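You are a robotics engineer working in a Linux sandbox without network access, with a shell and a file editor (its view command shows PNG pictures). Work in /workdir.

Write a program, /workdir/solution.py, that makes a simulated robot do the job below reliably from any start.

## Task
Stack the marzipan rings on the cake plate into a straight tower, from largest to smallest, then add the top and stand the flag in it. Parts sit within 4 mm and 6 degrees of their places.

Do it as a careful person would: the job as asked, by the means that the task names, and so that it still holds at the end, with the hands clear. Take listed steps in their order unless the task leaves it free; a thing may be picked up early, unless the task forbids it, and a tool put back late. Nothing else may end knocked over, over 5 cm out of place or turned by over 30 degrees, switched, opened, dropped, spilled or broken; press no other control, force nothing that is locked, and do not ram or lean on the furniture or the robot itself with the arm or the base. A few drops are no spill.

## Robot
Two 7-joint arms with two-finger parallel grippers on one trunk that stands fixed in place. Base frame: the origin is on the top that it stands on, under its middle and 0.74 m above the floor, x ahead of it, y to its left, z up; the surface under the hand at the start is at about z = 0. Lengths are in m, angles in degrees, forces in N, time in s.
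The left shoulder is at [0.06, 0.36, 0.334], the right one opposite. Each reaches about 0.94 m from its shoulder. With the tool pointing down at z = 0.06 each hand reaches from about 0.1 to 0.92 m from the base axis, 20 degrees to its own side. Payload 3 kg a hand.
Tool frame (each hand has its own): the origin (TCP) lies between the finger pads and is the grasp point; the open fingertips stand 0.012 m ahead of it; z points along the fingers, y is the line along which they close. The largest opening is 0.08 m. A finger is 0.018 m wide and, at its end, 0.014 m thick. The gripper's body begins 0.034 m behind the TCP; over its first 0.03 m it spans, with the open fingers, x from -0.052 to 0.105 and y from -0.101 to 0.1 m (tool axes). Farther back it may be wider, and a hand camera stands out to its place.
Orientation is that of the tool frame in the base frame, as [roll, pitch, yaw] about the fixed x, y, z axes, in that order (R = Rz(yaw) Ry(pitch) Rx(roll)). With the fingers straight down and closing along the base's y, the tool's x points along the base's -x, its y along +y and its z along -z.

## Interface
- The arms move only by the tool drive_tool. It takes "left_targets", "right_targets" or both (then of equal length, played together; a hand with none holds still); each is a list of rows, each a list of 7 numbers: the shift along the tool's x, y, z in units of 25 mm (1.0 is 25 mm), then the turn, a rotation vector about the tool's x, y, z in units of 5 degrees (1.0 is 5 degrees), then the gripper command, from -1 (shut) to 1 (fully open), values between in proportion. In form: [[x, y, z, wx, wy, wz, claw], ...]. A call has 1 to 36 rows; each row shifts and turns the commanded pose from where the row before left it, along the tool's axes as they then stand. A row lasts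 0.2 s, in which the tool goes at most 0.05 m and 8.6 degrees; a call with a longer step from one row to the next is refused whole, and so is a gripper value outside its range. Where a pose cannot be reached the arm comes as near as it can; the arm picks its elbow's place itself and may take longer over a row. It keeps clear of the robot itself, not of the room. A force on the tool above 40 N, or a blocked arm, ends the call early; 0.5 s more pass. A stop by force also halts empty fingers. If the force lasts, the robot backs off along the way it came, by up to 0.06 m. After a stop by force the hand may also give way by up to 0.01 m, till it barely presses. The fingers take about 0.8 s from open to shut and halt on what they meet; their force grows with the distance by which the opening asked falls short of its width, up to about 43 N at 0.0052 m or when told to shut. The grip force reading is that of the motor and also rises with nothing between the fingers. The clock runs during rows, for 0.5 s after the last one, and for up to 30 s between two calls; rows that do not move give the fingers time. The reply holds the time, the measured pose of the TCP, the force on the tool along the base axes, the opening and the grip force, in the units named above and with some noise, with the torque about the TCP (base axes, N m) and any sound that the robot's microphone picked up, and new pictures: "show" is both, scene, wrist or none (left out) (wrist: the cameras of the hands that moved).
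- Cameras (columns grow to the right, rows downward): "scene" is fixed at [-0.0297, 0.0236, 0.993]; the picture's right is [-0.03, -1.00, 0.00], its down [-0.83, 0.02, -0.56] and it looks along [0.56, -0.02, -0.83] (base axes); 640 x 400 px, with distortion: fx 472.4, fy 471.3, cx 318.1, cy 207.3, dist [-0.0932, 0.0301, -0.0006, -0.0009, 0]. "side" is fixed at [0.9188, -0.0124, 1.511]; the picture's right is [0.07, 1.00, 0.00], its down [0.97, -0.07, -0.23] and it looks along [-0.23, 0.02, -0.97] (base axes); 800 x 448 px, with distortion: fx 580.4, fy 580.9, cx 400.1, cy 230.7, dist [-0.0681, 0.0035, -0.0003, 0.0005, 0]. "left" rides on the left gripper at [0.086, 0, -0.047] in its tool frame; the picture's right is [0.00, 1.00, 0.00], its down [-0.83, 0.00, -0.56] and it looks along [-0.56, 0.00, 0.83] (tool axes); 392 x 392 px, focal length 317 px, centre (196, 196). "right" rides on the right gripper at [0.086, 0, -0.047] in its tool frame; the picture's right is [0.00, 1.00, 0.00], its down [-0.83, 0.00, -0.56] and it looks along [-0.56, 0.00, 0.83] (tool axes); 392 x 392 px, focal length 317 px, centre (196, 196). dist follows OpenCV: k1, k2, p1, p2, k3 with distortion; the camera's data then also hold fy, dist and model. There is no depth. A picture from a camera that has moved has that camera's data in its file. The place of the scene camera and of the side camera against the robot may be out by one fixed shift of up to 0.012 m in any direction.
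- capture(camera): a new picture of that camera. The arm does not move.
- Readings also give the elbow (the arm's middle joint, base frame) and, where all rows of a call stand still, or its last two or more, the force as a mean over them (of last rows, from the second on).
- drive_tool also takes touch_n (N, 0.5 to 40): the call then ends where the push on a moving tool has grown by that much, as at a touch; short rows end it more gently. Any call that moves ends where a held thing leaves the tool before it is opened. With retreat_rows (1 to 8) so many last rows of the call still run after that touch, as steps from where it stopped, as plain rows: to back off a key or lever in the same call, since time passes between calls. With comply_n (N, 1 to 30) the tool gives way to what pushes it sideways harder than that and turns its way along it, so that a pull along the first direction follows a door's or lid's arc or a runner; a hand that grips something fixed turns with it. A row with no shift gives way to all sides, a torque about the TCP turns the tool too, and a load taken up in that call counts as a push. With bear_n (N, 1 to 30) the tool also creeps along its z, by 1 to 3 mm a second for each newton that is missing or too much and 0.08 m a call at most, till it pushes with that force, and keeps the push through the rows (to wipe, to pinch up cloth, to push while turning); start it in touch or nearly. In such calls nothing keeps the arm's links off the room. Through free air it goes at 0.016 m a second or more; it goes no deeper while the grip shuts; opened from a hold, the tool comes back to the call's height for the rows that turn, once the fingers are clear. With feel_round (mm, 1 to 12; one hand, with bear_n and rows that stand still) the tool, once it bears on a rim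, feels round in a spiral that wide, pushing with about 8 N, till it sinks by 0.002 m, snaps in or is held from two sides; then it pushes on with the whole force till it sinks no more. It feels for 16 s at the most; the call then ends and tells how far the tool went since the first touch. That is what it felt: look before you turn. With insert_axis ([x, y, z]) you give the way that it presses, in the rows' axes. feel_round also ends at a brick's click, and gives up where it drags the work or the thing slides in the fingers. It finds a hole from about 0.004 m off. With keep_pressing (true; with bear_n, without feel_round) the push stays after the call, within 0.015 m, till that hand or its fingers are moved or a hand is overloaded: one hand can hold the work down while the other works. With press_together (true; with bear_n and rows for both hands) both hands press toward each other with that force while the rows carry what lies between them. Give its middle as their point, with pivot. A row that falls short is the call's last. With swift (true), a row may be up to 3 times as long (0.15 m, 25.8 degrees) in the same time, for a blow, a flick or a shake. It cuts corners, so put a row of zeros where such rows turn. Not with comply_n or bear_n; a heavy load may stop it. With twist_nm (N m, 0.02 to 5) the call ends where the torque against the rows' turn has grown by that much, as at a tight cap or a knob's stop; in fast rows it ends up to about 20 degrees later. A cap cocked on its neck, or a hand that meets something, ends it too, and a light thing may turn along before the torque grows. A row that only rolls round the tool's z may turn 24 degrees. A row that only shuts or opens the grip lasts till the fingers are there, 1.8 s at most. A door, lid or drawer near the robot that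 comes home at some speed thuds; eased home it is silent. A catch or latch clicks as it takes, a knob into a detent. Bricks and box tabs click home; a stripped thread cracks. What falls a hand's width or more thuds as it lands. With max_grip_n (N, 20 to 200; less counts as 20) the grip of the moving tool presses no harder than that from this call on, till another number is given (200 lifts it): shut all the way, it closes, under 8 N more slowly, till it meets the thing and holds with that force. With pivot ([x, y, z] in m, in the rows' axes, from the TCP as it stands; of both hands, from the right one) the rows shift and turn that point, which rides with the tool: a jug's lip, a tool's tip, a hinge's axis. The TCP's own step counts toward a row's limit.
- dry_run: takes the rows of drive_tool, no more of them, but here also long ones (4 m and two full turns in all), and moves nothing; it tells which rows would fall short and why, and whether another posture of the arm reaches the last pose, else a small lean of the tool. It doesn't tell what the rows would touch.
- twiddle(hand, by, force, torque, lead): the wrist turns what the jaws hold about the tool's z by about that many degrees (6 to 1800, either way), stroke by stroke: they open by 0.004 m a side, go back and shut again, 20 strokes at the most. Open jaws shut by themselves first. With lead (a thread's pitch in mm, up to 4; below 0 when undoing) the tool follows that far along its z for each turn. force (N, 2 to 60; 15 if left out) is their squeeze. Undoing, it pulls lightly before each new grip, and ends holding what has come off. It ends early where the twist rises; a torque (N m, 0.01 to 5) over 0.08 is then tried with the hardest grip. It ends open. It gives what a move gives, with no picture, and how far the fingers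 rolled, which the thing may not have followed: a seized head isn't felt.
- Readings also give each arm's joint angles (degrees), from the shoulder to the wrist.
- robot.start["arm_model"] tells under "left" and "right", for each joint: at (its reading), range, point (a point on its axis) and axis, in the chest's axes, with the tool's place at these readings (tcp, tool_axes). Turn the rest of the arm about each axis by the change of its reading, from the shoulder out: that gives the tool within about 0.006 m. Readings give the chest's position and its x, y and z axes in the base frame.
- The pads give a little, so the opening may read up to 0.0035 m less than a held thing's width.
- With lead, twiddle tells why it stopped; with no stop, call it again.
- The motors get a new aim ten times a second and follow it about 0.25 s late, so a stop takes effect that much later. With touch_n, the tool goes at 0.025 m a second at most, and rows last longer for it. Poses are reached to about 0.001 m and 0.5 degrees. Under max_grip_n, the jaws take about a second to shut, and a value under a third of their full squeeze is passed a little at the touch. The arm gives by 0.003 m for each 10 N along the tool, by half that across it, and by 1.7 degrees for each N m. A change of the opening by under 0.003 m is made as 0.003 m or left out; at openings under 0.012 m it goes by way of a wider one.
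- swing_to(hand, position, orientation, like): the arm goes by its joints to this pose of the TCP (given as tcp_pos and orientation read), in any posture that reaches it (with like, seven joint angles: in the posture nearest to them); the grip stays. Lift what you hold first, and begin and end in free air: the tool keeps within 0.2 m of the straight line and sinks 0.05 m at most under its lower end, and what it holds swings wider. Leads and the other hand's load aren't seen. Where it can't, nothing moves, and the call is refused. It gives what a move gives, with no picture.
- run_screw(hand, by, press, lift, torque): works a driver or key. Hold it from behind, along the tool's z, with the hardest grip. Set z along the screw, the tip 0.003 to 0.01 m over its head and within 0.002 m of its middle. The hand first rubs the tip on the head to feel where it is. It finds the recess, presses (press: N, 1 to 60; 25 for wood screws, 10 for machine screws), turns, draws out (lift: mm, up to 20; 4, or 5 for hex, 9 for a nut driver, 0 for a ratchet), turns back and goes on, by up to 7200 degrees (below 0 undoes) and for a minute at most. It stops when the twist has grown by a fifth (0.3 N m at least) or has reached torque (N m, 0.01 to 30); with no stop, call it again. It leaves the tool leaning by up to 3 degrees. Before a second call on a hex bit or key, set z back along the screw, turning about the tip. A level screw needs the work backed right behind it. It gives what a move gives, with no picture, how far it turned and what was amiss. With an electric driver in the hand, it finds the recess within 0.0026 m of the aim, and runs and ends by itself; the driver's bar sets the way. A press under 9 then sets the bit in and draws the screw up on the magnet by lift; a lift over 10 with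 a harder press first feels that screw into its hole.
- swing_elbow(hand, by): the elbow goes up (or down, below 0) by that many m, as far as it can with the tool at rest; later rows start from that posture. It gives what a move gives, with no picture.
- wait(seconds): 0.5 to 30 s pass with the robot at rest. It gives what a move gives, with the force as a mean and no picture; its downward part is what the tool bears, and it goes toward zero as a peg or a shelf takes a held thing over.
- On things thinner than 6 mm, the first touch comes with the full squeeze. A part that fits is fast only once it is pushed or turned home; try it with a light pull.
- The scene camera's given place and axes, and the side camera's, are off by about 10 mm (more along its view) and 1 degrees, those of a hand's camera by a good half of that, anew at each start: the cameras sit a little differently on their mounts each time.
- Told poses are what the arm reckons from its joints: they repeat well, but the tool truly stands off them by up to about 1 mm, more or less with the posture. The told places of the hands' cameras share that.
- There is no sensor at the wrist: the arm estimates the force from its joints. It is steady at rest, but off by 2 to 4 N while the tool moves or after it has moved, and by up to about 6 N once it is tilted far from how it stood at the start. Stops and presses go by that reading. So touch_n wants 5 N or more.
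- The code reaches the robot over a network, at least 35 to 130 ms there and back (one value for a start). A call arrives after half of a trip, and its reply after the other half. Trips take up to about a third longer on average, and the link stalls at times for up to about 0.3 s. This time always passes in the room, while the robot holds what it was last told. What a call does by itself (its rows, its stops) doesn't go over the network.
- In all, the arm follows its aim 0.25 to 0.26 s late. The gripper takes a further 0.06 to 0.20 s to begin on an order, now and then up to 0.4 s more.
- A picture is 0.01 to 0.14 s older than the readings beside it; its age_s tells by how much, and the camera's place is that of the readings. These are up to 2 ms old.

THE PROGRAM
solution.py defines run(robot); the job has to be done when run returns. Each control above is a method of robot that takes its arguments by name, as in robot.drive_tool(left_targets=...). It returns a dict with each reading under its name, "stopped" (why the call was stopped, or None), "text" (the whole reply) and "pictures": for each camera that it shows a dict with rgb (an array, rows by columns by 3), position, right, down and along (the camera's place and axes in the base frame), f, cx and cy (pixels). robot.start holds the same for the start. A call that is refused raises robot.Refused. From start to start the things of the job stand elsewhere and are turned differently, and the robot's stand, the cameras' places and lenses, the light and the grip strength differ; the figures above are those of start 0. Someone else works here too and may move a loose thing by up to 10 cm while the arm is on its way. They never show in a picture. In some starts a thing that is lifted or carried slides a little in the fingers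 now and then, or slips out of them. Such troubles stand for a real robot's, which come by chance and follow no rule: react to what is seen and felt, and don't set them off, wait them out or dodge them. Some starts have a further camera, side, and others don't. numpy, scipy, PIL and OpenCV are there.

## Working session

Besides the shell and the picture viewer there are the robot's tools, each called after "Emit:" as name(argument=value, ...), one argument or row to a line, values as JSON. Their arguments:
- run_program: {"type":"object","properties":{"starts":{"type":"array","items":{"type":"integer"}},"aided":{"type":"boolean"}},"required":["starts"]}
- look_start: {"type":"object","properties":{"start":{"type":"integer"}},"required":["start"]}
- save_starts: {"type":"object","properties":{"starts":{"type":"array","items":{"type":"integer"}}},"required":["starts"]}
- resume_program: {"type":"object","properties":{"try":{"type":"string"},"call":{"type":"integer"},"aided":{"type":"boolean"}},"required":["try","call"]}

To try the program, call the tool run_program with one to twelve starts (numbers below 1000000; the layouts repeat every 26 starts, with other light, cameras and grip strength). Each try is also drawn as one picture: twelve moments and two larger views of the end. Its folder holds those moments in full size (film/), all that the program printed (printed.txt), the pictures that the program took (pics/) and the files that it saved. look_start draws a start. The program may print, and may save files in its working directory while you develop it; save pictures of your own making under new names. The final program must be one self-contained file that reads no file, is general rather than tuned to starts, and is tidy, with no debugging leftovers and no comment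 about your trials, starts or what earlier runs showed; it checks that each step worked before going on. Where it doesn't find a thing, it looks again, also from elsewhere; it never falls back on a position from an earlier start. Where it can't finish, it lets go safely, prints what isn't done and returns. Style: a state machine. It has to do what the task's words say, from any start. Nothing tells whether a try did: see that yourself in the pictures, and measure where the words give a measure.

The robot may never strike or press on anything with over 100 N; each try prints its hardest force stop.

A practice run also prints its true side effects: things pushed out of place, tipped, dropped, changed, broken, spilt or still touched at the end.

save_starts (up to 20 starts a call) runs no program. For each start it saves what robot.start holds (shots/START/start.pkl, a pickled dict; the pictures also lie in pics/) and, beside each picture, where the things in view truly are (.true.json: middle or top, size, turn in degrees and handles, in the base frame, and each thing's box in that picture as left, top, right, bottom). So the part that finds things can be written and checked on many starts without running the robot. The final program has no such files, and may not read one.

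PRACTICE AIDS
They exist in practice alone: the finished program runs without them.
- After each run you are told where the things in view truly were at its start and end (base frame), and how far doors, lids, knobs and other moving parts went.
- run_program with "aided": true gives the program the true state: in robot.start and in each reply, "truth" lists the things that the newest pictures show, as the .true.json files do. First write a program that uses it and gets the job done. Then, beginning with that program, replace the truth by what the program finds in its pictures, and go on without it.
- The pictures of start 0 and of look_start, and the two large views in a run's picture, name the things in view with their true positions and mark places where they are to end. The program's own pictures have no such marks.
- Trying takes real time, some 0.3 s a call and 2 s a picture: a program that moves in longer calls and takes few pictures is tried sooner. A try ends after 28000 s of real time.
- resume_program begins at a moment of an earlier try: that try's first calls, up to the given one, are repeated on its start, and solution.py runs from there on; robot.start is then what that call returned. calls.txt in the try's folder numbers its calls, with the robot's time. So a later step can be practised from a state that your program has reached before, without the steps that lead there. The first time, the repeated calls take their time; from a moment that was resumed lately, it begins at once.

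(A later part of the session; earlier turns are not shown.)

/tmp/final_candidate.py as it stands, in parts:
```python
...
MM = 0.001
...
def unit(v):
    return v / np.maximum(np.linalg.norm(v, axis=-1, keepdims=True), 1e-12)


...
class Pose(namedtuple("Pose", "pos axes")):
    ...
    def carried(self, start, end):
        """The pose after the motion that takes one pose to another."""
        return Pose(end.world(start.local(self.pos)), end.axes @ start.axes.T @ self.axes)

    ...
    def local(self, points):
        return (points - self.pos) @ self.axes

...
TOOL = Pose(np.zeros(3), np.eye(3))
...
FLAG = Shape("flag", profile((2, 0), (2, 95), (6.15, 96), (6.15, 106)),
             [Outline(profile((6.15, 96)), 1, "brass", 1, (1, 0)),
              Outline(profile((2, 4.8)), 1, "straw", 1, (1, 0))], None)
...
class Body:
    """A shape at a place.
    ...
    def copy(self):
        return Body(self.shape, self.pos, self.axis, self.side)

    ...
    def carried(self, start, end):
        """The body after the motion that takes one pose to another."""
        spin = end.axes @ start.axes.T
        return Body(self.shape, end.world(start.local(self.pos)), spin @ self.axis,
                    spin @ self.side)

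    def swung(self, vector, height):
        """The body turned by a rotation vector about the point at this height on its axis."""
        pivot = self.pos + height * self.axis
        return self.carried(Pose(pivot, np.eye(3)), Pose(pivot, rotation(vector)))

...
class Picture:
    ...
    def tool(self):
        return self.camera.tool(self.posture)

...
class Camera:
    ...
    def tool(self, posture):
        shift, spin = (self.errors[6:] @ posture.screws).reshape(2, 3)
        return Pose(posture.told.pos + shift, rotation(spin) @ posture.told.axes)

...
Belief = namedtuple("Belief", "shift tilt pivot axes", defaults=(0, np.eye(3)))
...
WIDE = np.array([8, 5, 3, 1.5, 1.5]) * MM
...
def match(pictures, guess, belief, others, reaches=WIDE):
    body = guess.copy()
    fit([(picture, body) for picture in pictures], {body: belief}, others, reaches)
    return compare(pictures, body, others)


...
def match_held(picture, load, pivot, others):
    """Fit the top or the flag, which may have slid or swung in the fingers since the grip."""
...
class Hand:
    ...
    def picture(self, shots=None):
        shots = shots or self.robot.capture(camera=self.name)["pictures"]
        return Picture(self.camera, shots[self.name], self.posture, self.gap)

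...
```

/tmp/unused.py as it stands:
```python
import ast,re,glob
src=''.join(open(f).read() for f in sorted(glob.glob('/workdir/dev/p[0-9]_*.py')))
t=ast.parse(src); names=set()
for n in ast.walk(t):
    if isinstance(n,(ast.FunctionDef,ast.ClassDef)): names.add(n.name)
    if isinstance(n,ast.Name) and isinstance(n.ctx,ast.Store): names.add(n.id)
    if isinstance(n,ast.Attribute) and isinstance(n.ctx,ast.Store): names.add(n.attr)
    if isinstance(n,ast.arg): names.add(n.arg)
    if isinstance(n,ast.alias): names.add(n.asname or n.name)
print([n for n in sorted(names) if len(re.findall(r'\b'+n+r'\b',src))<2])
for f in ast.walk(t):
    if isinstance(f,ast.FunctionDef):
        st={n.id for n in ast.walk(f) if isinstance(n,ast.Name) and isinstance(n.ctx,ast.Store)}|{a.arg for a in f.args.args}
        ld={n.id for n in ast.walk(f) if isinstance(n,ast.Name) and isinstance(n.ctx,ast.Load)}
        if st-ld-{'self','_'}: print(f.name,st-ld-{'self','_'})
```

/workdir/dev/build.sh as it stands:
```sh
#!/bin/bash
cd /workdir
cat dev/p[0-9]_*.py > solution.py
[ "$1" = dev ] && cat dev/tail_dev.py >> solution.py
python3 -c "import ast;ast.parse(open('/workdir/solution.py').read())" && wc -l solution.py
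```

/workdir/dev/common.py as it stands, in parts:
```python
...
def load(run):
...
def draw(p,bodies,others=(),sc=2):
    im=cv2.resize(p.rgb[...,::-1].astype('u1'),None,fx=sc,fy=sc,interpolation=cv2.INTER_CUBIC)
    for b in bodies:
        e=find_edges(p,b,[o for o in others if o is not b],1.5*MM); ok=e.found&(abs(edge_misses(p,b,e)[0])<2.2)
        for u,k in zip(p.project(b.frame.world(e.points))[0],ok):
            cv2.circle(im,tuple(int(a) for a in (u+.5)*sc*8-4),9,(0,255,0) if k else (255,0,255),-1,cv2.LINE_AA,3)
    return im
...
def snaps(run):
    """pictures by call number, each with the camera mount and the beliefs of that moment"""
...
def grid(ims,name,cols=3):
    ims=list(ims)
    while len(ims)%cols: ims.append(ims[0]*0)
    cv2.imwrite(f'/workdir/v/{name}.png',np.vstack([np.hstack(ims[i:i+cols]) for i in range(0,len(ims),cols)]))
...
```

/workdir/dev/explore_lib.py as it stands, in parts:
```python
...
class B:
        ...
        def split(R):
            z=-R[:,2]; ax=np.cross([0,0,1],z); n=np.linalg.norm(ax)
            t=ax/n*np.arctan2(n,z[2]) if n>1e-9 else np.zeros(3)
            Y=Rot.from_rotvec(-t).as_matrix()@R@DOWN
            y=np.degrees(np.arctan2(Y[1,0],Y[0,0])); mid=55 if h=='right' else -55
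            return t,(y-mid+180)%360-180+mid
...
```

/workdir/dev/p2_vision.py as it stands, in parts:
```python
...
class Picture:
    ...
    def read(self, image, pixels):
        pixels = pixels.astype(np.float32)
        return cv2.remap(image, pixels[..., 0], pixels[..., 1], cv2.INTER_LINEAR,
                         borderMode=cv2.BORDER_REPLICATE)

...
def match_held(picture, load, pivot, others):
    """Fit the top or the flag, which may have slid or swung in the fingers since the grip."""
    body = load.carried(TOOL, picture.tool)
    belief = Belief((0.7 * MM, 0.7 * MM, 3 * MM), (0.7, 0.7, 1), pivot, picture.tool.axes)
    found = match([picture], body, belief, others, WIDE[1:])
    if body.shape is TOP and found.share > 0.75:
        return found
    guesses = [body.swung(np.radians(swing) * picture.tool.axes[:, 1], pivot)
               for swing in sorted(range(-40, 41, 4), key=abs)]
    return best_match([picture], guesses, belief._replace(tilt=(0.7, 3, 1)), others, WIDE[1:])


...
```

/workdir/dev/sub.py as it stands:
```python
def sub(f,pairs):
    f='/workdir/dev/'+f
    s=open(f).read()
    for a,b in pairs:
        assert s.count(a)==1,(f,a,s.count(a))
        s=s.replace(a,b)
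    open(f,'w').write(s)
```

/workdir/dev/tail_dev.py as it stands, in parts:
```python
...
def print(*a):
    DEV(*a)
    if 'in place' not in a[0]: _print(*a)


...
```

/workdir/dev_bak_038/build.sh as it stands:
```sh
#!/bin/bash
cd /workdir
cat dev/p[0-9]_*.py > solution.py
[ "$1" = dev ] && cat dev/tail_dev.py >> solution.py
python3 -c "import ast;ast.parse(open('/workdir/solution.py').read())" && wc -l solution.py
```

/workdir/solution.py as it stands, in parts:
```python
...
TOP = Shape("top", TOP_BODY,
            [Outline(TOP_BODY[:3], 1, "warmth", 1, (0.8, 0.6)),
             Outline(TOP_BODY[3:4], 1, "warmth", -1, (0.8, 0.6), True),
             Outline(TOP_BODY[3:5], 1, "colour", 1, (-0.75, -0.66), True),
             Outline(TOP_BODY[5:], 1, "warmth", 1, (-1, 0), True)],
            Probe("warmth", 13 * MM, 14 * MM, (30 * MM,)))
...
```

```bash
cd /workdir && sed -n 195,321p dev/p2_vision.py; cat > /tmp/fl.py <<'EOF'
import sys; sys.path.insert(0,'/workdir/dev')
exec(open('/workdir/dev/common.py').read())
S=snaps('043_start103')
ims=[]
for n in (178,179,180,181):
    p=S[n]; b=p.load
    im=cv2.resize(p.rgb[...,::-1].astype('u1'),None,fx=3,fy=3,interpolation=cv2.INTER_CUBIC)
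    ims.append(im[100:900,380:800])
grid(ims,'fl',4)
EOF
python3 /tmp/fl.py
```

```text
class Match(namedtuple("Match", "body share seen")):
    """`seen` is how much of the outline was in view, `share` how much of that was there."""

    @property
    def merit(self):
        return self.share * min(self.seen / 0.25, 1)

    def good(self, seen=0.35):
        return self.seen >= seen and self.share >= 0.65


def compare(pictures, body, others):
    hits, seen = [], 0
    for picture in pictures:
        edges = find_edges(picture, body, others, 1.5 * MM)
        hits.extend(edges.found & (np.abs(edge_misses(picture, body, edges)[0]) < 2.2))
        seen += edges.seen
    return Match(body, sum(hits) / max(len(hits), 1), seen)


# What is known of a body beforehand: the spreads along three axes of its point at the
# height `pivot`, and of its tilt about these axes.
Belief = namedtuple("Belief", "shift tilt pivot axes", defaults=(0, np.eye(3)))
LEVEL = Belief((0.03, 0.03, 0.5 * MM), (0.3, 0.3, 0.3))
LOOSE = Belief((0.03, 0.03, 6 * MM), (12, 12, 12))
NEARBY = Belief((3 * MM, 3 * MM, MM), (1, 1, 1))
STACKED = Belief((4 * MM, 4 * MM, 0.3 * MM), (0.2, 0.2, 0.2))
PRESENTED = Belief((4 * MM, 4 * MM, 4 * MM), (8, 8, 8))
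STANDING = Belief((MM, MM, 1.5 * MM), (4, 4, 4))
WIDEST = np.array([16, 12, 8, 5, 3, 1.5, 1.5]) * MM
WIDE = np.array([8, 5, 3, 1.5, 1.5]) * MM
NARROW = np.array([4, 2, 1.5]) * MM
SHARED_ERROR = 3


def fit(sightings, beliefs, others=(), reaches=WIDE, camera=None):
    """Move bodies, and calibrate a camera if given, till outlines and edges agree.

    `sightings` are (picture, body) pairs; `beliefs` maps each body to its Belief.
    """
    slots = {body: slice(6 * i, 6 * i + 6) for i, body in enumerate(beliefs)}
    believed = {body: body.copy() for body in beliefs}
    size = 6 * len(beliefs) + (12 if camera else 0)
    for reach in reaches:
        measured = [(picture, body, find_edges(picture, body,
                                               [o for o in others if o is not body], reach))
                    for picture, body in sightings]
        for _ in range(3):
            normal, pull = np.zeros((size, size)), np.zeros(size)
            for picture, body, edges in measured:
                misses, scatter = edge_misses(picture, body, edges)
                points = body.frame.world(edges.points)
                local = picture.pose.local(points)
                across = (edges.normals * local[:, :2]).sum(axis=1) / local[:, 2]
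                slope = np.column_stack([edges.normals, -across])
                slope *= (picture.focal / local[:, 2] / scatter)[:, None]
                in_base = slope @ picture.pose.axes.T
                rows = np.zeros((len(points), size))
                rows[:, slots[body]] = np.hstack([in_base, np.cross(points - body.pos, in_base)])
                if camera:
                    told, screws = picture.posture
                    by_tool = np.hstack([in_base, np.cross(points - told.pos, in_base)])
                    rows[:, -12:] = -np.hstack([slope, np.cross(local, slope), by_tool @ screws.T])
                weights = edges.found / (1 + (misses * MM / reach) ** 2) / SHARED_ERROR ** 2
                normal += rows.T @ (rows * weights[:, None])
                pull -= rows.T @ (misses * weights)
            for body, belief in beliefs.items():
                axes = np.kron(np.eye(2), belief.axes)
                spread = np.concatenate([belief.shift, np.radians(belief.tilt)])
                lever = np.eye(6)
                lever[:3, 3:] = np.cross(belief.pivot * body.axis, np.eye(3))
                stiffness = lever.T @ axes @ np.diag(spread ** -2.0) @ axes.T @ lever
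                drift = np.concatenate([body.pos - believed[body].pos,
                                        np.cross(believed[body].axis, body.axis)])
                normal[slots[body], slots[body]] += stiffness
                pull[slots[body]] -= stiffness @ drift
            if camera:
                stiffness = camera.stiffness([picture.posture for picture, _ in sightings])
                normal[-12:, -12:] += stiffness
                pull[-12:] -= stiffness @ camera.errors
            step = np.linalg.solve(normal, pull)
            for body, slot in slots.items():
                body.pos = body.pos + step[slot][:3]
                body.axis = rotation(step[slot][3:]) @ body.axis
            if camera:
                camera.errors = camera.errors + step[-12:]


def match(pictures, guess, belief, others, reaches=WIDE):
    body = guess.copy()
    fit([(picture, body) for picture in pictures], {body: belief}, others, reaches)
    return compare(pictures, body, others)


def best_match(pictures, guesses, belief, others, reaches=WIDE):
    """Fit from one guess after another, till one of them leaves no doubt."""
    best = None
    for guess in guesses:
        found = match(pictures, guess, belief, others, reaches)
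        if not best or found.merit > best.merit + 0.04:
            best = found
        if best.share > 0.88:
            break
    return best


def match_loose(pictures, guess, others):
    """Fit a part that may lean.  The smaller it is, the farther it leans over an edge."""
    shape = guess.shape
    if shape is FLAG:
        guesses = [guess.upright(guess.pos).swung(0.07 * hinge, 0) for hinge in spokes(6)]
        return best_match(pictures, [guess, *guesses], STANDING, others)
    found = match(pictures, guess, LOOSE, others)
    if found.share > 0.8 or shape.radius > 0.035:
        return found
    lower = guess.upright(guess.middle - UP * (shape.height / 2 + 4 * MM))
    guesses = [lower.swung(hinge * 9 * MM / shape.radius, shape.height / 2) for hinge in spokes(6)]
    return best_match(pictures, [found.body, *guesses], LOOSE, others, WIDEST[1:])


def match_holder(pictures, guess):
    guesses = [guess.upright(guess.pos + out * radius)
               for radius in (0.011, 0.022) for out in spokes(round(radius / 0.0018))]
    return best_match(pictures, [guess, *guesses], LEVEL, ())
```

View /workdir/v/fl.png

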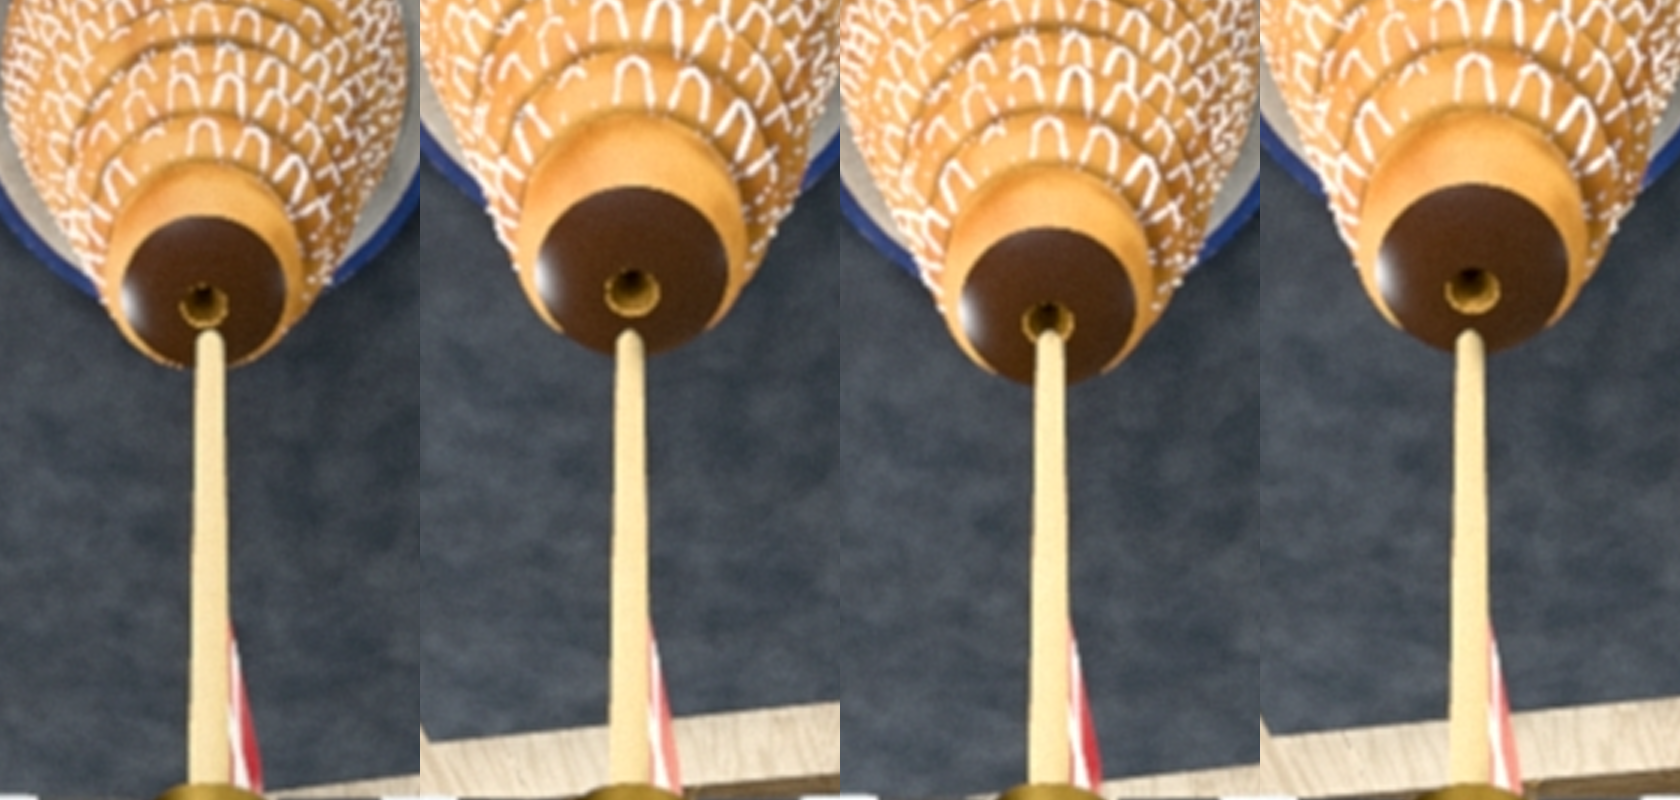

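```bash
cd /workdir && cat > /tmp/flagset.py <<'EOF'
import sys; sys.path.insert(0,'/workdir/dev')
exec(open('/workdir/dev/common.py').read())
out=[]
for d in sorted(glob.glob('/workdir/runs/0[2-4]*_start*')):
    run=os.path.basename(d)
    if not os.path.exists(d+'/log.pkl') or not os.path.exists(d+'/dev.txt'): continue
    txt=open(d+'/dev.txt').read()
    L=[l for l in txt.splitlines() if 'carry/travel flag' in l and 'held true' in l]
    if L: print(run, L[0].split('held true')[1][:60], 'met' if 'flag: it met' in txt else '')
EOF
python3 /tmp/flagset.py | awk '{print}' | sed 's/est.*\]//' | column -c 200 | head -60
```

```text
bash: column: command not found
```

```bash
cd /workdir && python3 /tmp/flagset.py | sed 's/est.*\]//; s/_start/:/; s/  */ /g' | paste - - - | head -60
```

```text
020:0 [-19.6 3.8 49.5] tilt 0 	020:29 [19.2 6.9 47.7] tilt 1 	020:31 [-20.8 3.4 47.2] tilt 0 
020:40 [-18.6 8.8 48.8] tilt 0 	020:41 [18.3 8.1 48.6] tilt 1 	020:42 [19.8 7.6 48.1] tilt 1 
020:43 [18.5 7.5 48.9] tilt 0 	020:44 [-19. 3.7 48.8] tilt 0 	020:47 [18.9 7.8 48.3] tilt 1 
022:50 [19. 7.1 49.7] tilt 0 	022:51 [-18.6 3.3 56. ] tilt 3 	022:52 [-18.6 3.5 53.5] tilt 2 
022:53 [18.8 6.9 48.3] tilt 1 	023:52 [-20.8 3.6 48.4] tilt 1 	023:55 [18.7 6.4 49.4] tilt 0 
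023:56 [20.2 7.4 48.1] tilt 1 	023:57 [-20.2 3.3 48.6] tilt 1 	023:58 [-19.7 1.8 48. ] tilt 1 
023:59 [19.4 6.5 47.1] tilt 0 	024:62 [-19.7 3.2 49.2] tilt 1 	024:63 [18.7 8.1 49.3] tilt 0 
024:65 [18.8 6.8 49.4] tilt 1 	025:60 [-19.4 3.6 48.7] tilt 1 	025:61 [-19.6 4.3 49.2] tilt 0 
026:66 [-19.7 7.4 48.8] tilt 1 	026:67 [19. 5.8 49.3] tilt 1 	026:68 [19.3 6.6 50.5] tilt 1 
026:69 [18.4 7.2 49.2] tilt 1 	026:70 [-19.9 3.8 49. ] tilt 1 	026:71 [19.8 6.9 48.9] tilt 1 
026:72 [18.2 6.6 49.5] tilt 0 	026:76 [18. 6.9 49.2] tilt 1 	027:64 [23.9 10.1 46.8] tilt 0 
027:75 [17. 6.8 46.9] tilt 1 	027:77 [-18. 3.4 53.5] tilt 3 	027:78 [-20.4 3.6 48.8] tilt 1 
027:79 [18.8 7.3 47.4] tilt 0 	027:80 [-19.2 4.1 49.4] tilt 1 	027:81 [18. 7.7 47.6] tilt 1 
027:82 [19.2 6.2 48.6] tilt 1 	037:71 [19.6 7. 48.6] tilt 1 	038:100 [-20.2 3.1 48.8] tilt 1 
038:101 [19.3 7.5 47.3] tilt 0 	038:102 [18.9 7.1 48.2] tilt 1 	038:95 [17.8 7.4 48.8] tilt 0 
038:96 [-21.3 3.9 48. ] tilt 1 	038:97 [19.4 8.2 48.7] tilt 0 	038:98 [18.5 7.7 48.2] tilt 1 
038:99 [18.5 7.4 48.2] tilt 0 	040:1000 [24.2 6.9 46.5] tilt 0 	042:1000 [24.6 10.7 46.7] tilt 1 
043:103 [-16.5 2.7 55.2] tilt 4 met	043:104 [-17.2 3.3 56. ] tilt 4 met	043:105 [18.8 6.6 48.8] tilt 0 
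043:106 [-19. 3.6 48.6] tilt 0 		
```

```bash
cd /workdir && cat > /tmp/flagset.py <<'EOF'
import sys; sys.path.insert(0,'/workdir/dev')
exec(open('/workdir/dev/common.py').read())
runs='022_start51 022_start52 027_start77 027_start64 027_start75 040_start1000 042_start1000 043_start103 043_start104 043_start105 043_start106 038_start95 038_start96 038_start97 038_start98 038_start99 038_start100 038_start101 038_start102 026_start66 026_start67 026_start68 026_start70 027_start78 027_start80'.split()
D=[]
for run in runs:
    S=snaps(run)
    ps=[(n,p) for n,p in S.items() if p.load and p.load.shape is FLAG and ('carry' in p.tag or 'lower' in p.tag) and p.truth and any('flag' in o['name'] for o in p.truth)]
    if not ps: continue
    g=ps[0][1].load.copy(); cs=[]
    for n,p in ps:
        o=[o for o in p.truth if 'flag' in o['name']][0]
        cs.append(p.posture.told.local(np.array(o['centre'])))
    o=[o for o in ps[0][1].truth if 'flag' in o['name']][0]; y=np.radians(o['yaw'])
    s=np.array([np.cos(y),np.sin(y),0])@ps[0][1].tool.axes; g.side=unit(s-(s@g.axis)*g.axis)
    c=np.median(cs,axis=0)
    def body(x):
        b=g.swung(np.array([0,np.radians(x[0]),0]),101*MM); b.pos=b.pos+[0,0,x[1]*MM]; return b
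    x=least_squares(lambda x:((body(x).middle+.02*body(x).side-c)*1000)[[0,2]],[0,0]).x
    for n,p in ps:
        p.truth=None; D.append((run,n,p,g,body(x),x))
pickle.dump([(r,n,(p.camera.errors,p.hand),g.pos,g.axis,g.side,x) for r,n,p,g,b,x in D],open('/tmp/flagset.pkl','wb'))
last=None
for run,n,p,g,b,x in D:
    f=match_held(p,g,101*MM,()); e=f.body.carried(p.tool,TOOL)
    sw=np.degrees(np.cross(g.axis,e.axis)[1]); sl=((e.pos+.101*e.axis)-(g.pos+.101*g.axis))*1000
    print(run if run!=last else ' '*len(run),n,'true',x,'est',round(sw,1),sl,'tip err',(e.pos-b.pos)*1000,round(f.share,2),round(f.seen,2)); last=run
EOF
python3 /tmp/flagset.py
```

```text
022_start51 190 true [1.43 6.5 ] est 6.7 [-0.12 -0.37 -4.09] tip err [  9.11  -0.74 -11.24] 0.98 0.86
022_start52 199 true [1.33 4.  ] est 1.9 [0.18 0.33 4.11] tip err [1.12 0.34 0.08] 1.0 0.85
027_start77 163 true [2.01 3.84] est 2.2 [0.18 0.23 3.34] tip err [ 0.47  0.11 -0.51] 1.0 0.86
027_start64 173 true [ 0.16 -0.42] est 0.3 [0.02 0.04 0.43] tip err [ 0.34 -0.26  0.81] 0.96 0.86
027_start75 270 true [-1.81 -2.65] est 0.4 [ 0.  -0.1 -0.4] tip err [ 3.95 -0.05  2.3 ] 0.98 0.85
040_start1000 192 true [-1.06 -0.76] est 0.4 [0.04 0.27 1.03] tip err [2.6  0.45 1.44] 0.92 0.85
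              193 true [-1.06 -0.76] est 0.9 [0.04 0.29 0.88] tip err [3.43 0.44 1.17] 0.9 0.85
042_start1000 184 true [-0.16 -1.74] est -0.1 [ 0.01 -0.05  0.01] tip err [0.14 0.04 1.73] 0.9 0.87
              205 true [-0.16 -1.74] est 0.1 [ 0.01 -0.    0.17] tip err [ 0.39 -0.22  1.85] 0.94 0.87
              206 true [-0.16 -1.74] est 0.1 [ 0.01 -0.03  0.22] tip err [ 0.47 -0.19  1.89] 1.0 0.87
043_start103 178 true [4.26 4.97] est 7.6 [-0.08 -0.01 -3.9 ] tip err [ 5.73  0.02 -9.47] 0.98 0.85
             179 true [4.26 4.97] est 2.1 [ 0.3  -0.03  5.58] tip err [-3.57  0.08  0.83] 0.88 0.86
             180 true [4.26 4.97] est 7.5 [-0.08  0.   -3.91] tip err [ 5.69  0.02 -9.47] 0.98 0.85
             181 true [4.26 4.97] est 7.5 [-0.08  0.04 -3.86] tip err [ 5.7  -0.02 -9.43] 0.98 0.85
             185 true [4.26 4.97] est 4.7 [0.21 0.23 4.84] tip err [ 0.95  0.43 -0.19] 1.0 0.88
             186 true [4.26 4.97] est 4.6 [0.21 0.22 4.89] tip err [ 0.9   0.4  -0.13] 1.0 0.88
043_start104 183 true [3.01 5.27] est 5.2 [0.04 0.02 0.84] tip err [ 3.97 -0.14 -4.72] 0.92 0.85
             184 true [3.01 5.27] est 7.0 [-0.09  0.06 -4.23] tip err [  6.89  -0.18 -10.11] 0.98 0.85
             185 true [3.01 5.27] est 5.2 [0.04 0.01 0.83] tip err [ 3.91 -0.14 -4.72] 0.92 0.85
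             186 true [3.01 5.27] est 7.0 [-0.09  0.03 -4.23] tip err [  6.88  -0.17 -10.11] 0.96 0.85
             190 true [3.01 5.27] est 3.9 [0.13 0.15 4.27] tip err [ 1.69  0.32 -1.09] 1.0 0.86
             191 true [3.01 5.27] est 3.9 [0.14 0.09 4.26] tip err [ 1.78  0.33 -1.11] 1.0 0.86
043_start105 167 true [-0.28 -0.35] est -0.2 [-0.    0.36  0.36] tip err [0.12 0.39 0.71] 0.96 0.85
             168 true [-0.28 -0.35] est 0.0 [0.   0.37 0.38] tip err [0.51 0.4  0.73] 0.94 0.85
043_start106 168 true [ 0.69 -0.89] est -0.1 [-0.01  0.25  0.37] tip err [-1.38  0.32  1.27] 1.0 0.86
             169 true [ 0.69 -0.89] est -0.2 [-0.01  0.24  0.42] tip err [-1.58  0.29  1.31] 1.0 0.86
038_start95 162 true [-0.15 -0.03] est 0.0 [0.03 0.19 0.54] tip err [0.38 0.28 0.57] 0.96 0.86
            163 true [-0.15 -0.03] est 0.0 [0.03 0.19 0.62] tip err [0.35 0.28 0.65] 0.98 0.86
038_start96 163 true [-2.05 -0.48] est -1.0 [-0.05  0.05 -1.12] tip err [ 1.85  0.41 -0.59] 1.0 0.83
            164 true [-2.05 -0.48] est -1.0 [-0.05  0.04 -1.15] tip err [ 1.84  0.43 -0.62] 1.0 0.83
038_start97 165 true [ 0.6  -0.48] est 0.3 [0.02 0.04 0.5 ] tip err [-0.52  0.1   0.98] 0.98 0.85
            166 true [ 0.6  -0.48] est 0.3 [0.01 0.05 0.33] tip err [-0.44  0.08  0.81] 0.98 0.85
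038_start98 170 true [-0.22 -0.63] est -0.2 [ 0.01 -0.13  0.4 ] tip err [ 0.11 -0.13  1.03] 0.92 0.85
            171 true [-0.22 -0.63] est -0.1 [ 0.01 -0.09  0.38] tip err [ 0.18 -0.14  1.01] 0.92 0.85
038_start99 166 true [-0.25 -1.04] est -0.2 [-0.02  0.25 -0.11] tip err [-0.01  0.34  0.93] 0.98 0.85
            167 true [-0.25 -1.04] est -0.3 [-0.02  0.25 -0.04] tip err [-0.06  0.35  1.  ] 1.0 0.85
038_start100 168 true [-0.42 -0.25] est 0.6 [0.03 0.02 0.61] tip err [ 1.77 -0.15  0.85] 1.0 0.85
             169 true [-0.42 -0.25] est 0.6 [0.03 0.02 0.59] tip err [ 1.74 -0.16  0.84] 1.0 0.85
038_start101 163 true [ 0.94 -1.23] est -0.0 [-0.01  0.17  0.27] tip err [-1.73  0.18  1.51] 0.98 0.85
             164 true [ 0.94 -1.23] est 0.1 [-0.    0.16  0.24] tip err [-1.53  0.19  1.48] 0.94 0.85
038_start102 166 true [ 0.49 -0.51] est 0.9 [0.01 0.03 0.03] tip err [ 0.66 -0.22  0.53] 0.96 0.83
             167 true [ 0.49 -0.51] est 0.8 [0.02 0.05 0.23] tip err [ 0.61 -0.19  0.74] 0.98 0.83
026_start66 165 true [-1.48  0.27] est -0.1 [-0.02  0.15 -0.35] tip err [ 2.35  0.52 -0.59] 1.0 0.83
026_start67 167 true [-0.07  0.32] est 0.2 [-0.04  0.42 -0.47] tip err [ 0.46  0.37 -0.79] 1.0 0.83
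026_start68 166 true [0.67 1.68] est 0.3 [ 0.08 -0.1   1.76] tip err [-0.58 -0.1   0.09] 1.0 0.85
026_start70 167 true [-0.29  0.06] est 0.3 [-0.   -0.09 -0.1 ] tip err [ 0.97 -0.04 -0.16] 1.0 0.85
027_start78 179 true [-0.83  0.09] est 0.4 [0.   0.07 0.02] tip err [ 2.16 -0.28 -0.06] 1.0 0.85
027_start80 163 true [0.54 0.24] est 0.4 [0.02 0.31 0.66] tip err [-0.31  0.96  0.42] 1.0 0.86
```

```bash
cd /workdir && cat > /tmp/fl.py <<'EOF'
import sys; sys.path.insert(0,'/workdir/dev')
exec(open('/workdir/dev/common.py').read())
D={(r,n):(a,b,c,x) for r,n,_,a,b,c,x in pickle.load(open('/tmp/flagset.pkl','rb'))}
ims=[]
for run,ns in (('043_start103',(178,179,186)),('022_start51',(190,)),('043_start106',(168,)),('043_start105',(167,))):
    S=snaps(run)
    for n in ns:
        p=S[n]; a,b,c,x=D[run,n]; g=Body(FLAG,a,b,c)
        f=match_held(p,g,101*MM,())
        im=draw(p,[f.body],sc=5)
        ims.append(np.vstack([im[650:800,830:1130],im[1300:1900,830:1130]]))
grid(ims,'fl',6)
EOF
python3 /tmp/fl.py; sed -n 60,194p dev/p2_vision.py
```

```text
        if width not in self.crusts:
            disc = cv2.getStructuringElement(cv2.MORPH_ELLIPSE, (width, width))
            self.crusts[width] = cv2.morphologyEx(warmth, cv2.MORPH_CLOSE, disc)
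        return self.crusts[width]

    def shows(self, points, border=3):
        """Which points lie inside the picture and clear of the fingers."""
        pixels, depth = self.project(points)
        seen = ((pixels > border) & (pixels < self.size - 1 - border)).all(axis=-1) & (depth > 0.02)
        eye = self.camera.mount.pos
        rays = self.tool.local(points) - eye
        rays[np.abs(rays) < 1e-9] = 1e-9
        margin = self.camera.doubt + 1.5 * MM
        for mirror in ([1, 1, 1], [1, -1, 1]):
            for low, high in finger_boxes(self.gap):
                near = (np.subtract(low, margin) - eye * mirror) / (rays * mirror)
                far = (np.add(high, margin) - eye * mirror) / (rays * mirror)
                seen &= np.minimum(near, far).max(axis=-1) > np.maximum(near, far).min(axis=-1)
        return seen

    def overlooks(self, body):
        """Whether the body is seen steeply enough to be measured."""
        return angle_between(unit(self.pose.pos - body.middle), body.axis) < 50

    def lines_up(self, one, other):
        """Whether two bodies lie on about the same line of sight."""
        eye = self.pose.pos
        return np.linalg.norm(np.cross(unit(one.middle - eye), other.middle - eye)) < 0.02

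    def read(self, image, pixels):
        pixels = pixels.astype(np.float32)
        return cv2.remap(image, pixels[..., 0], pixels[..., 1], cv2.INTER_LINEAR,
                         borderMode=cv2.BORDER_REPLICATE)

    def from_above(self, channel, z, cell):
        """The channel on the level plane at z: (values with NaN where unseen, places)."""
        eye = self.pose.pos
        ahead = self.pose.axes[:, 2]
        depth = (eye[2] - z) / max(-ahead[2], 0.5)
        steps = np.arange(-0.85 * depth, 0.85 * depth, cell)
        places = np.stack(np.meshgrid(steps, steps, [0.0], indexing="ij"), axis=-1)[:, :, 0]
        places += eye + depth * ahead
        places[..., 2] = z
        image = cv2.GaussianBlur(self.channel(channel, depth), (0, 0),
                                 0.4 * cell * self.focal / depth)
        values = self.read(image, self.project(places)[0])
        values[~self.shows(places, 0)] = np.nan
        return values, places


JOINT_SPREAD = 0.2
TOOL_SPREAD = 0.6


class Camera:
    """A hand camera's mount as told, and twelve errors: the mount's pose and the joints' zeros."""

    def __init__(self, tool, shot):
        self.told = Pose(tool.local(np.array(shot["position"])), tool.axes.T @ self.axes_of(shot))
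        self.errors = np.zeros(12)
        self.doubt = 6 * MM

    @property
    def mount(self):
        return Pose(self.told.world(self.errors[:3]), self.told.axes @ rotation(self.errors[3:6]))

    def tool(self, posture):
        shift, spin = (self.errors[6:] @ posture.screws).reshape(2, 3)
        return Pose(posture.told.pos + shift, rotation(spin) @ posture.told.axes)

    @staticmethod
    def stiffness(postures):
        """How firmly the errors are held to zero.  The joints' errors nearly cancel at the tool."""
        spread = np.repeat([10 * MM, np.radians(0.8), np.radians(JOINT_SPREAD)], [3, 3, 6])
        stiffness = np.diag(spread ** -2.0)
        shifts = [posture.screws[:, :3] / (TOOL_SPREAD * MM) for posture in postures]
        stiffness[6:, 6:] += np.mean([shift @ shift.T for shift in shifts], axis=0)
        return stiffness

    @staticmethod
    def axes_of(shot):
        axes = np.stack([shot["right"], shot["down"], shot["along"]], axis=1)
        return Rotation.from_matrix(axes).as_matrix()


Edges = namedtuple("Edges", "points normals pixels found seen")
EDGE_STEP = 20
EDGE_BLOOM = 0.4


def find_edges(picture, body, others, reach):
    """Search the picture across the body's outlines, up to `reach` to either side."""
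    eye, axes = picture.pose
    results = [(np.zeros((0, 3)), np.zeros((0, 2)), np.zeros((0, 2)), np.zeros(0, dtype=bool))]
    total = 0
    for outline, points, normals in body.outlines(eye):
        total += len(points)
        keep = picture.shows(points)
        for other in others:
            if not outline.stark or other.middle[2] > body.middle[2] - 8 * MM:
                keep &= ~other.covers(eye, points + MM * normals, 1.2 * MM)
        if not keep.any():
            continue
        points, normals = points[keep], unit((normals[keep] @ axes)[:, :2])
        pixels, depth = picture.project(points)
        depth = np.median(depth)
        span = max(2.5, reach * picture.focal / depth)
        offsets = np.arange(-round(2 * span) - 3, round(2 * span) + 4) / 2
        lines = pixels[:, None] + offsets[:, None] * normals[:, None]
        along = (normals[:, ::-1] * [1, -1])[:, None]
        image = picture.channel(outline.channel, depth)
        values = sum(picture.read(image, lines + k * along) for k in (-0.8, 0, 0.8)) / 3
        steps = values[:, :-6] - values[:, 6:]
        sharp = steps + values[:, 2:-4] - values[:, 4:-2]
        if outline.channel == "colour":
            steps, sharp = (np.linalg.norm(v, axis=-1) for v in (steps, sharp))
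        offsets = offsets[3:-3]
        peaks = (sharp[:, 1:-1] >= sharp[:, :-2]) & (sharp[:, 1:-1] > sharp[:, 2:])
        liking = peaks * sharp[:, 1:-1] * np.exp(-0.6 * (offsets[1:-1] / span) ** 2)
        rows, best = np.arange(len(points)), liking.argmax(axis=1) + 1
        before, at, after = (sharp[rows, best + k] for k in (-1, 0, 1))
        shift = offsets[best] + 0.25 * (before - after) / np.minimum(before - 2 * at + after, -1e-6)
        found = (liking.max(axis=1) > 0) & (steps[rows, best] > EDGE_STEP)
        results.append((body.frame.local(points), normals,
                        pixels + np.where(found, shift - EDGE_BLOOM, 0)[:, None] * normals, found))
    points, normals, pixels, found = map(np.concatenate, zip(*results))
    return Edges(points, normals, pixels, found, len(points) / total)


def edge_misses(picture, body, edges):
    """Miss of each edge point, in units of its usual scatter, and that unit in pixels."""
    pixels, depth = picture.project(body.frame.world(edges.points))
    scatter = np.hypot(0.5, 0.3 * MM * picture.focal / depth)
    return ((pixels - edges.pixels) * edges.normals).sum(axis=1) / scatter, scatter
```

View /workdir/v/fl.png

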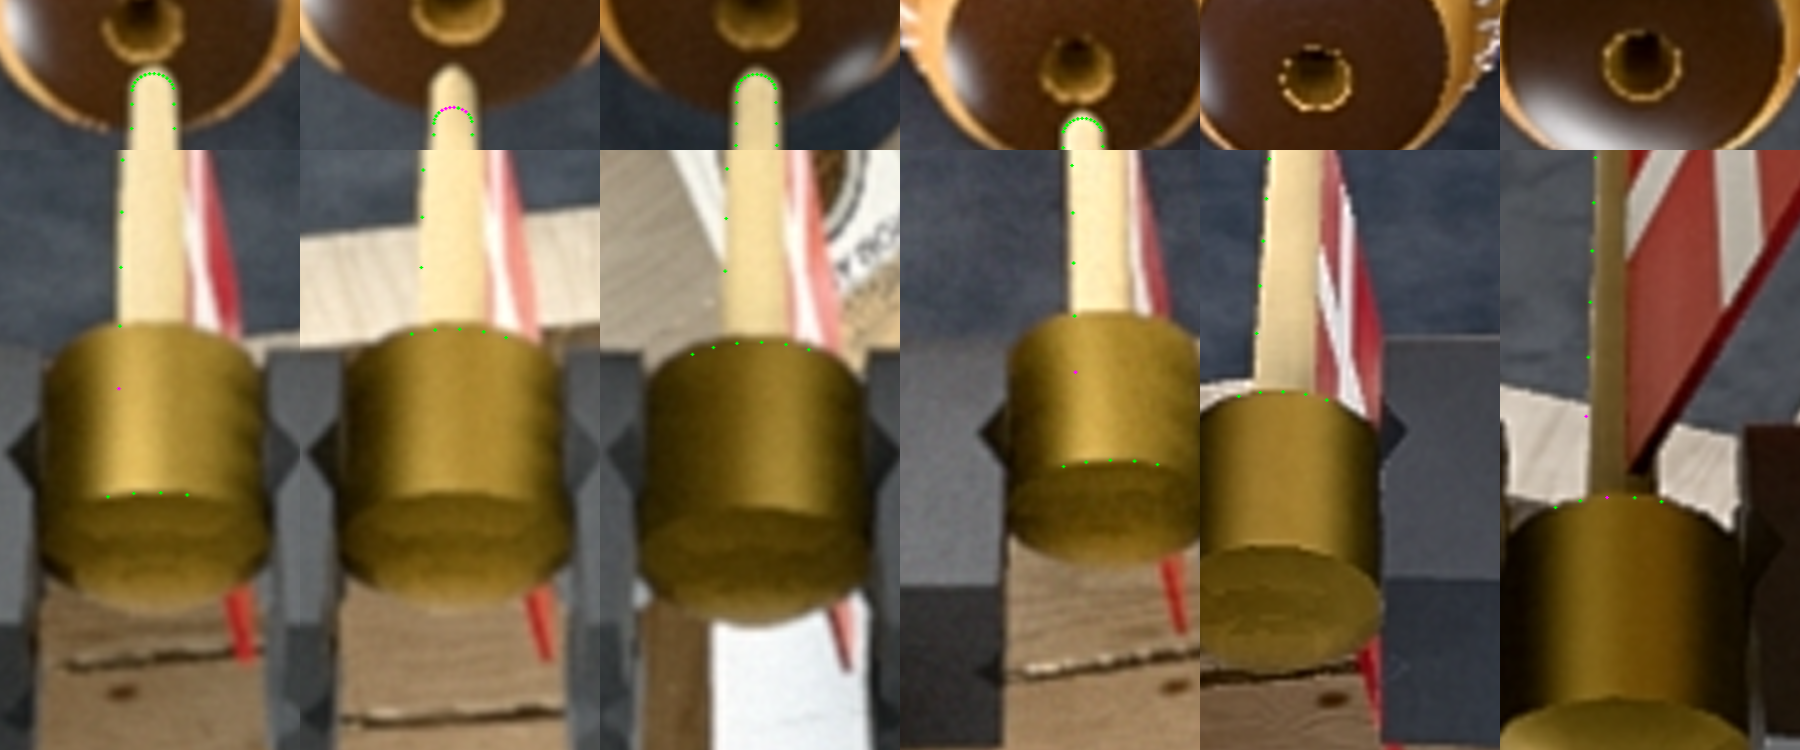

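```bash
cd /workdir && cat > /tmp/flag2.py <<'EOF'
import sys; sys.path.insert(0,'/workdir/dev')
exec(open('/workdir/dev/common.py').read())
D=pickle.load(open('/tmp/flagset.pkl','rb'))
def mh(picture, load, pivot, others, start):
    body = load.carried(TOOL, picture.tool)
    belief = Belief((0.7 * MM, 0.7 * MM, 3 * MM), (0.7, 3, 1), pivot, picture.tool.axes)
    body.pos = body.pos - start*body.axis
    guesses = [body.swung(np.radians(swing) * picture.tool.axes[:, 1], pivot)
               for swing in sorted(range(-40, 41, 4), key=abs)]
    best=None
    for g in guesses:
        found=match([picture], g, belief, others, WIDE[1:])
        if not best or found.merit > best.merit + 0.04: best=found
        if best.share>0.96: break
    return best
cur=None
for run,n,_,a,b,c,x in D:
    if run!=cur: S=snaps(run); cur=run
    p=S[n]; g=Body(FLAG,a,b,c); s=f'{run[:3]}:{run.split("start")[1]:>4} {n} true {x[0]:5.1f} {x[1]:5.1f}'
    for start in (0,3*MM):
        t=time.time(); f=mh(p,g,101*MM,(),start); e=f.body.carried(p.tool,TOOL)
        sw=np.degrees(np.cross(g.axis,e.axis)[1]); sl=((e.pos+.101*e.axis)-(g.pos+.101*g.axis))*1000
        s+=f' | {sw:5.1f} {sl[2]:5.1f} {f.share:.2f} {time.time()-t:.1f}s'
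    print(s)
EOF
python3 /tmp/flag2.py
```

```text
022:  51 190 true   1.4   6.5 |   6.7  -4.1 0.98 0.1s |   3.5   5.6 1.00 0.1s
022:  52 199 true   1.3   4.0 |   1.9   4.1 1.00 0.0s |   2.1   4.3 1.00 0.0s
027:  77 163 true   2.0   3.8 |   2.2   3.3 1.00 0.1s |   2.4   3.6 1.00 0.1s
027:  64 173 true   0.2  -0.4 |   0.3   0.4 0.96 0.0s |   0.2   0.3 0.98 0.0s
027:  75 270 true  -1.8  -2.7 |   0.4  -0.4 0.98 0.0s |   0.3   0.2 0.92 0.8s
040:1000 192 true  -1.1  -0.8 |   0.4   1.0 0.92 1.3s |   0.2   1.0 0.92 0.9s
040:1000 193 true  -1.1  -0.8 |   0.9   0.9 0.90 1.1s |   0.7   0.8 0.90 1.2s
042:1000 184 true  -0.2  -1.7 |  -0.1   0.0 0.90 0.9s |  -0.3  -0.1 0.90 0.8s
042:1000 205 true  -0.2  -1.7 |   0.1   0.2 0.94 0.8s |  -0.1  -0.0 0.94 0.8s
042:1000 206 true  -0.2  -1.7 |   0.1   0.2 1.00 0.0s |  -0.1   0.1 1.00 0.0s
043: 103 178 true   4.3   5.0 |   7.6  -3.9 0.98 0.1s |   4.5   6.0 1.00 0.1s
043: 103 179 true   4.3   5.0 |   7.5  -3.9 0.98 0.1s |   4.5   5.9 1.00 0.1s
043: 103 180 true   4.3   5.0 |   7.5  -3.9 0.98 0.1s |   4.5   6.0 1.00 0.1s
043: 103 181 true   4.3   5.0 |   7.5  -3.9 0.98 0.1s |   4.5   5.9 1.00 0.1s
043: 103 185 true   4.3   5.0 |   4.7   4.8 1.00 0.1s |   4.7   5.0 1.00 0.1s
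043: 103 186 true   4.3   5.0 |   4.6   4.9 1.00 0.1s |   4.7   5.1 1.00 0.1s
043: 104 183 true   3.0   5.3 |   7.1  -4.2 0.98 0.5s |   3.7   5.4 1.00 0.1s
043: 104 184 true   3.0   5.3 |   7.0  -4.2 0.98 0.1s |   3.7   5.4 1.00 0.2s
043: 104 185 true   3.0   5.3 |   7.1  -4.2 0.98 0.2s |   3.7   5.5 1.00 0.1s
043: 104 186 true   3.0   5.3 |   7.0  -4.2 0.96 1.6s |   3.7   5.5 1.00 0.3s
043: 104 190 true   3.0   5.3 |   3.9   4.3 1.00 0.3s |   3.9   4.4 1.00 0.3s
043: 104 191 true   3.0   5.3 |   3.9   4.3 1.00 0.4s |   4.0   4.4 1.00 0.3s
043: 105 167 true  -0.3  -0.3 |  -0.2   0.4 0.96 0.1s |  -0.2   0.6 0.98 0.1s
043: 105 168 true  -0.3  -0.3 |   0.0   0.4 0.94 1.8s |  -0.1   0.7 0.96 0.1s
043: 106 168 true   0.7  -0.9 |  -0.1   0.4 1.00 0.0s |  -0.1   0.6 1.00 0.0s
043: 106 169 true   0.7  -0.9 |  -0.2   0.4 1.00 0.0s |  -0.2   0.6 1.00 0.1s
038:  95 162 true  -0.2  -0.0 |   0.0   0.5 0.96 0.0s |   0.0   0.8 0.98 0.1s
038:  95 163 true  -0.2  -0.0 |   0.0   0.6 0.98 0.0s |  -0.1   1.0 0.98 0.0s
038:  96 163 true  -2.0  -0.5 |  -1.0  -1.1 1.00 0.1s |  -1.0  -1.0 1.00 0.0s
038:  96 164 true  -2.0  -0.5 |  -1.0  -1.1 1.00 0.0s |  -1.0  -1.0 1.00 0.0s
038:  97 165 true   0.6  -0.5 |   0.3   0.5 0.98 0.1s |   0.1   1.3 0.96 0.1s
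038:  97 166 true   0.6  -0.5 |   0.3   0.3 0.98 0.1s |   0.4   0.5 0.98 0.1s
038:  98 170 true  -0.2  -0.6 |  -0.2   0.4 0.92 1.8s |  -0.3   0.8 0.96 0.1s
038:  98 171 true  -0.2  -0.6 |  -0.1   0.4 0.92 1.8s |  -0.2   0.8 0.94 0.9s
038:  99 166 true  -0.2  -1.0 |  -0.2  -0.1 0.98 0.2s |  -0.3   0.1 0.98 0.1s
038:  99 167 true  -0.2  -1.0 |  -0.3  -0.0 1.00 0.1s |  -0.3   0.1 1.00 0.1s
038: 100 168 true  -0.4  -0.2 |   0.6   0.6 1.00 0.1s |   0.6   0.7 1.00 0.0s
038: 100 169 true  -0.4  -0.2 |   0.6   0.6 1.00 0.0s |   0.6   0.7 1.00 0.0s
038: 101 163 true   0.9  -1.2 |  -0.0   0.3 0.98 0.0s |  -0.3   1.1 0.94 1.2s
038: 101 164 true   0.9  -1.2 |   0.1   0.2 0.94 1.7s |   0.1   0.5 0.92 0.9s
038: 102 166 true   0.5  -0.5 |   0.9   0.0 0.96 0.8s |   0.9   0.2 0.98 0.0s
038: 102 167 true   0.5  -0.5 |   0.8   0.2 0.98 0.2s |   0.8   0.5 0.98 0.2s
026:  66 165 true  -1.5   0.3 |  -0.1  -0.4 1.00 0.0s |  -0.1  -0.2 1.00 0.0s
026:  67 167 true  -0.1   0.3 |   0.2  -0.5 1.00 0.0s |   0.2  -0.1 0.98 0.0s
026:  68 166 true   0.7   1.7 |   0.3   1.8 1.00 0.1s |   0.3   1.9 1.00 0.1s
026:  70 167 true  -0.3   0.1 |   0.3  -0.1 1.00 0.0s |   0.3   0.1 1.00 0.0s
027:  78 179 true  -0.8   0.1 |   0.4   0.0 1.00 0.0s |   0.4   0.2 1.00 0.0s
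027:  80 163 true   0.5   0.2 |   0.4   0.7 1.00 0.0s |   0.4   0.8 1.00 0.0s
```

```bash
cd /workdir/dev && cat > _e.py <<'EOF'
from sub import sub
sub('p2_vision.py',[
('''def best_match(pictures, guesses, belief, others, reaches=WIDE):''','''def best_match(pictures, guesses, belief, others, reaches=WIDE, certain=0.88):'''),
('''        if best.share > 0.88:''','''        if best.share > certain:'''),
('''    found = match([picture], body, belief, others, WIDE[1:])
    if body.shape is TOP and found.share > 0.75:
        return found
''','''    if body.shape is FLAG:
        # From a guess that is too high, the knob's upper edge would pass for its lower one.
        body.pos = body.pos - 3 * MM * body.axis
    else:
        found = match([picture], body, belief, others, WIDE[1:])
        if found.share > 0.75:
            return found
'''),
('''    return best_match([picture], guesses, belief._replace(tilt=(0.7, 3, 1)), others, WIDE[1:])''',
 '''    return best_match([picture], guesses, belief._replace(tilt=(0.7, 3, 1)), others, WIDE[1:], 0.95)'''),
])
EOF
python3 _e.py && ./build.sh && awk 'length>100' ../solution.py; python3 /tmp/flagset.py | grep -A6 -E "^(022_start51|043_start10[34])" | cut -c1-120 | head -24; python3 /tmp/unused.py
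```

```text
1948 solution.py
022_start51 190 true [1.43 6.5 ] est 3.5 [ 0.1  -0.39  5.58] tip err [ 3.71 -0.54 -1.08] 1.0 0.86
022_start52 199 true [1.33 4.  ] est 2.1 [0.06 0.33 4.32] tip err [1.47 0.35 0.28] 1.0 0.85
027_start77 163 true [2.01 3.84] est 2.4 [0.06 0.22 3.6 ] tip err [ 0.8   0.11 -0.27] 1.0 0.86
027_start64 173 true [ 0.16 -0.42] est 0.2 [0.31 0.02 0.32] tip err [ 0.36 -0.26  0.74] 0.98 0.86
027_start75 270 true [-1.81 -2.65] est 0.3 [-0.09 -0.1   0.18] tip err [ 3.61 -0.06  2.88] 0.92 0.85
040_start1000 192 true [-1.06 -0.76] est 0.2 [0.33 0.26 1.03] tip err [2.57 0.45 1.49] 0.92 0.85
              193 true [-1.06 -0.76] est 0.7 [0.34 0.29 0.82] tip err [3.43 0.45 1.15] 0.9 0.85
--
043_start103 178 true [4.26 4.97] est 4.5 [ 0.15 -0.05  6.  ] tip err [0.54 0.08 1.01] 1.0 0.86
             179 true [4.26 4.97] est 4.5 [ 0.14 -0.01  5.91] tip err [0.58 0.02 0.9 ] 1.0 0.86
             180 true [4.26 4.97] est 4.5 [ 0.15 -0.05  5.99] tip err [0.52 0.08 0.99] 1.0 0.86
             181 true [4.26 4.97] est 4.5 [0.15 0.   5.91] tip err [0.59 0.03 0.9 ] 1.0 0.86
             185 true [4.26 4.97] est 4.7 [0.09 0.23 5.02] tip err [ 0.87  0.44 -0.01] 1.0 0.88
             186 true [4.26 4.97] est 4.7 [0.09 0.22 5.07] tip err [0.81 0.41 0.05] 1.0 0.88
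043_start104 183 true [3.01 5.27] est 3.7 [ 0.08 -0.02  5.42] tip err [ 1.34 -0.13  0.08] 1.0 0.86
             184 true [3.01 5.27] est 3.7 [ 0.08 -0.02  5.44] tip err [ 1.27 -0.13  0.1 ] 1.0 0.86
             185 true [3.01 5.27] est 3.7 [ 0.08 -0.01  5.47] tip err [ 1.24 -0.13  0.13] 1.0 0.86
             186 true [3.01 5.27] est 3.7 [ 0.08 -0.01  5.45] tip err [ 1.25 -0.13  0.11] 1.0 0.86
             190 true [3.01 5.27] est 3.9 [0.03 0.16 4.43] tip err [ 1.62  0.32 -0.94] 1.0 0.86
             191 true [3.01 5.27] est 4.0 [0.03 0.09 4.42] tip err [ 1.7   0.33 -0.96] 1.0 0.86
043_start105 167 true [-0.28 -0.35] est -0.2 [-0.1   0.35  0.61] tip err [-0.01  0.38  0.96] 0.98 0.85
[]
```

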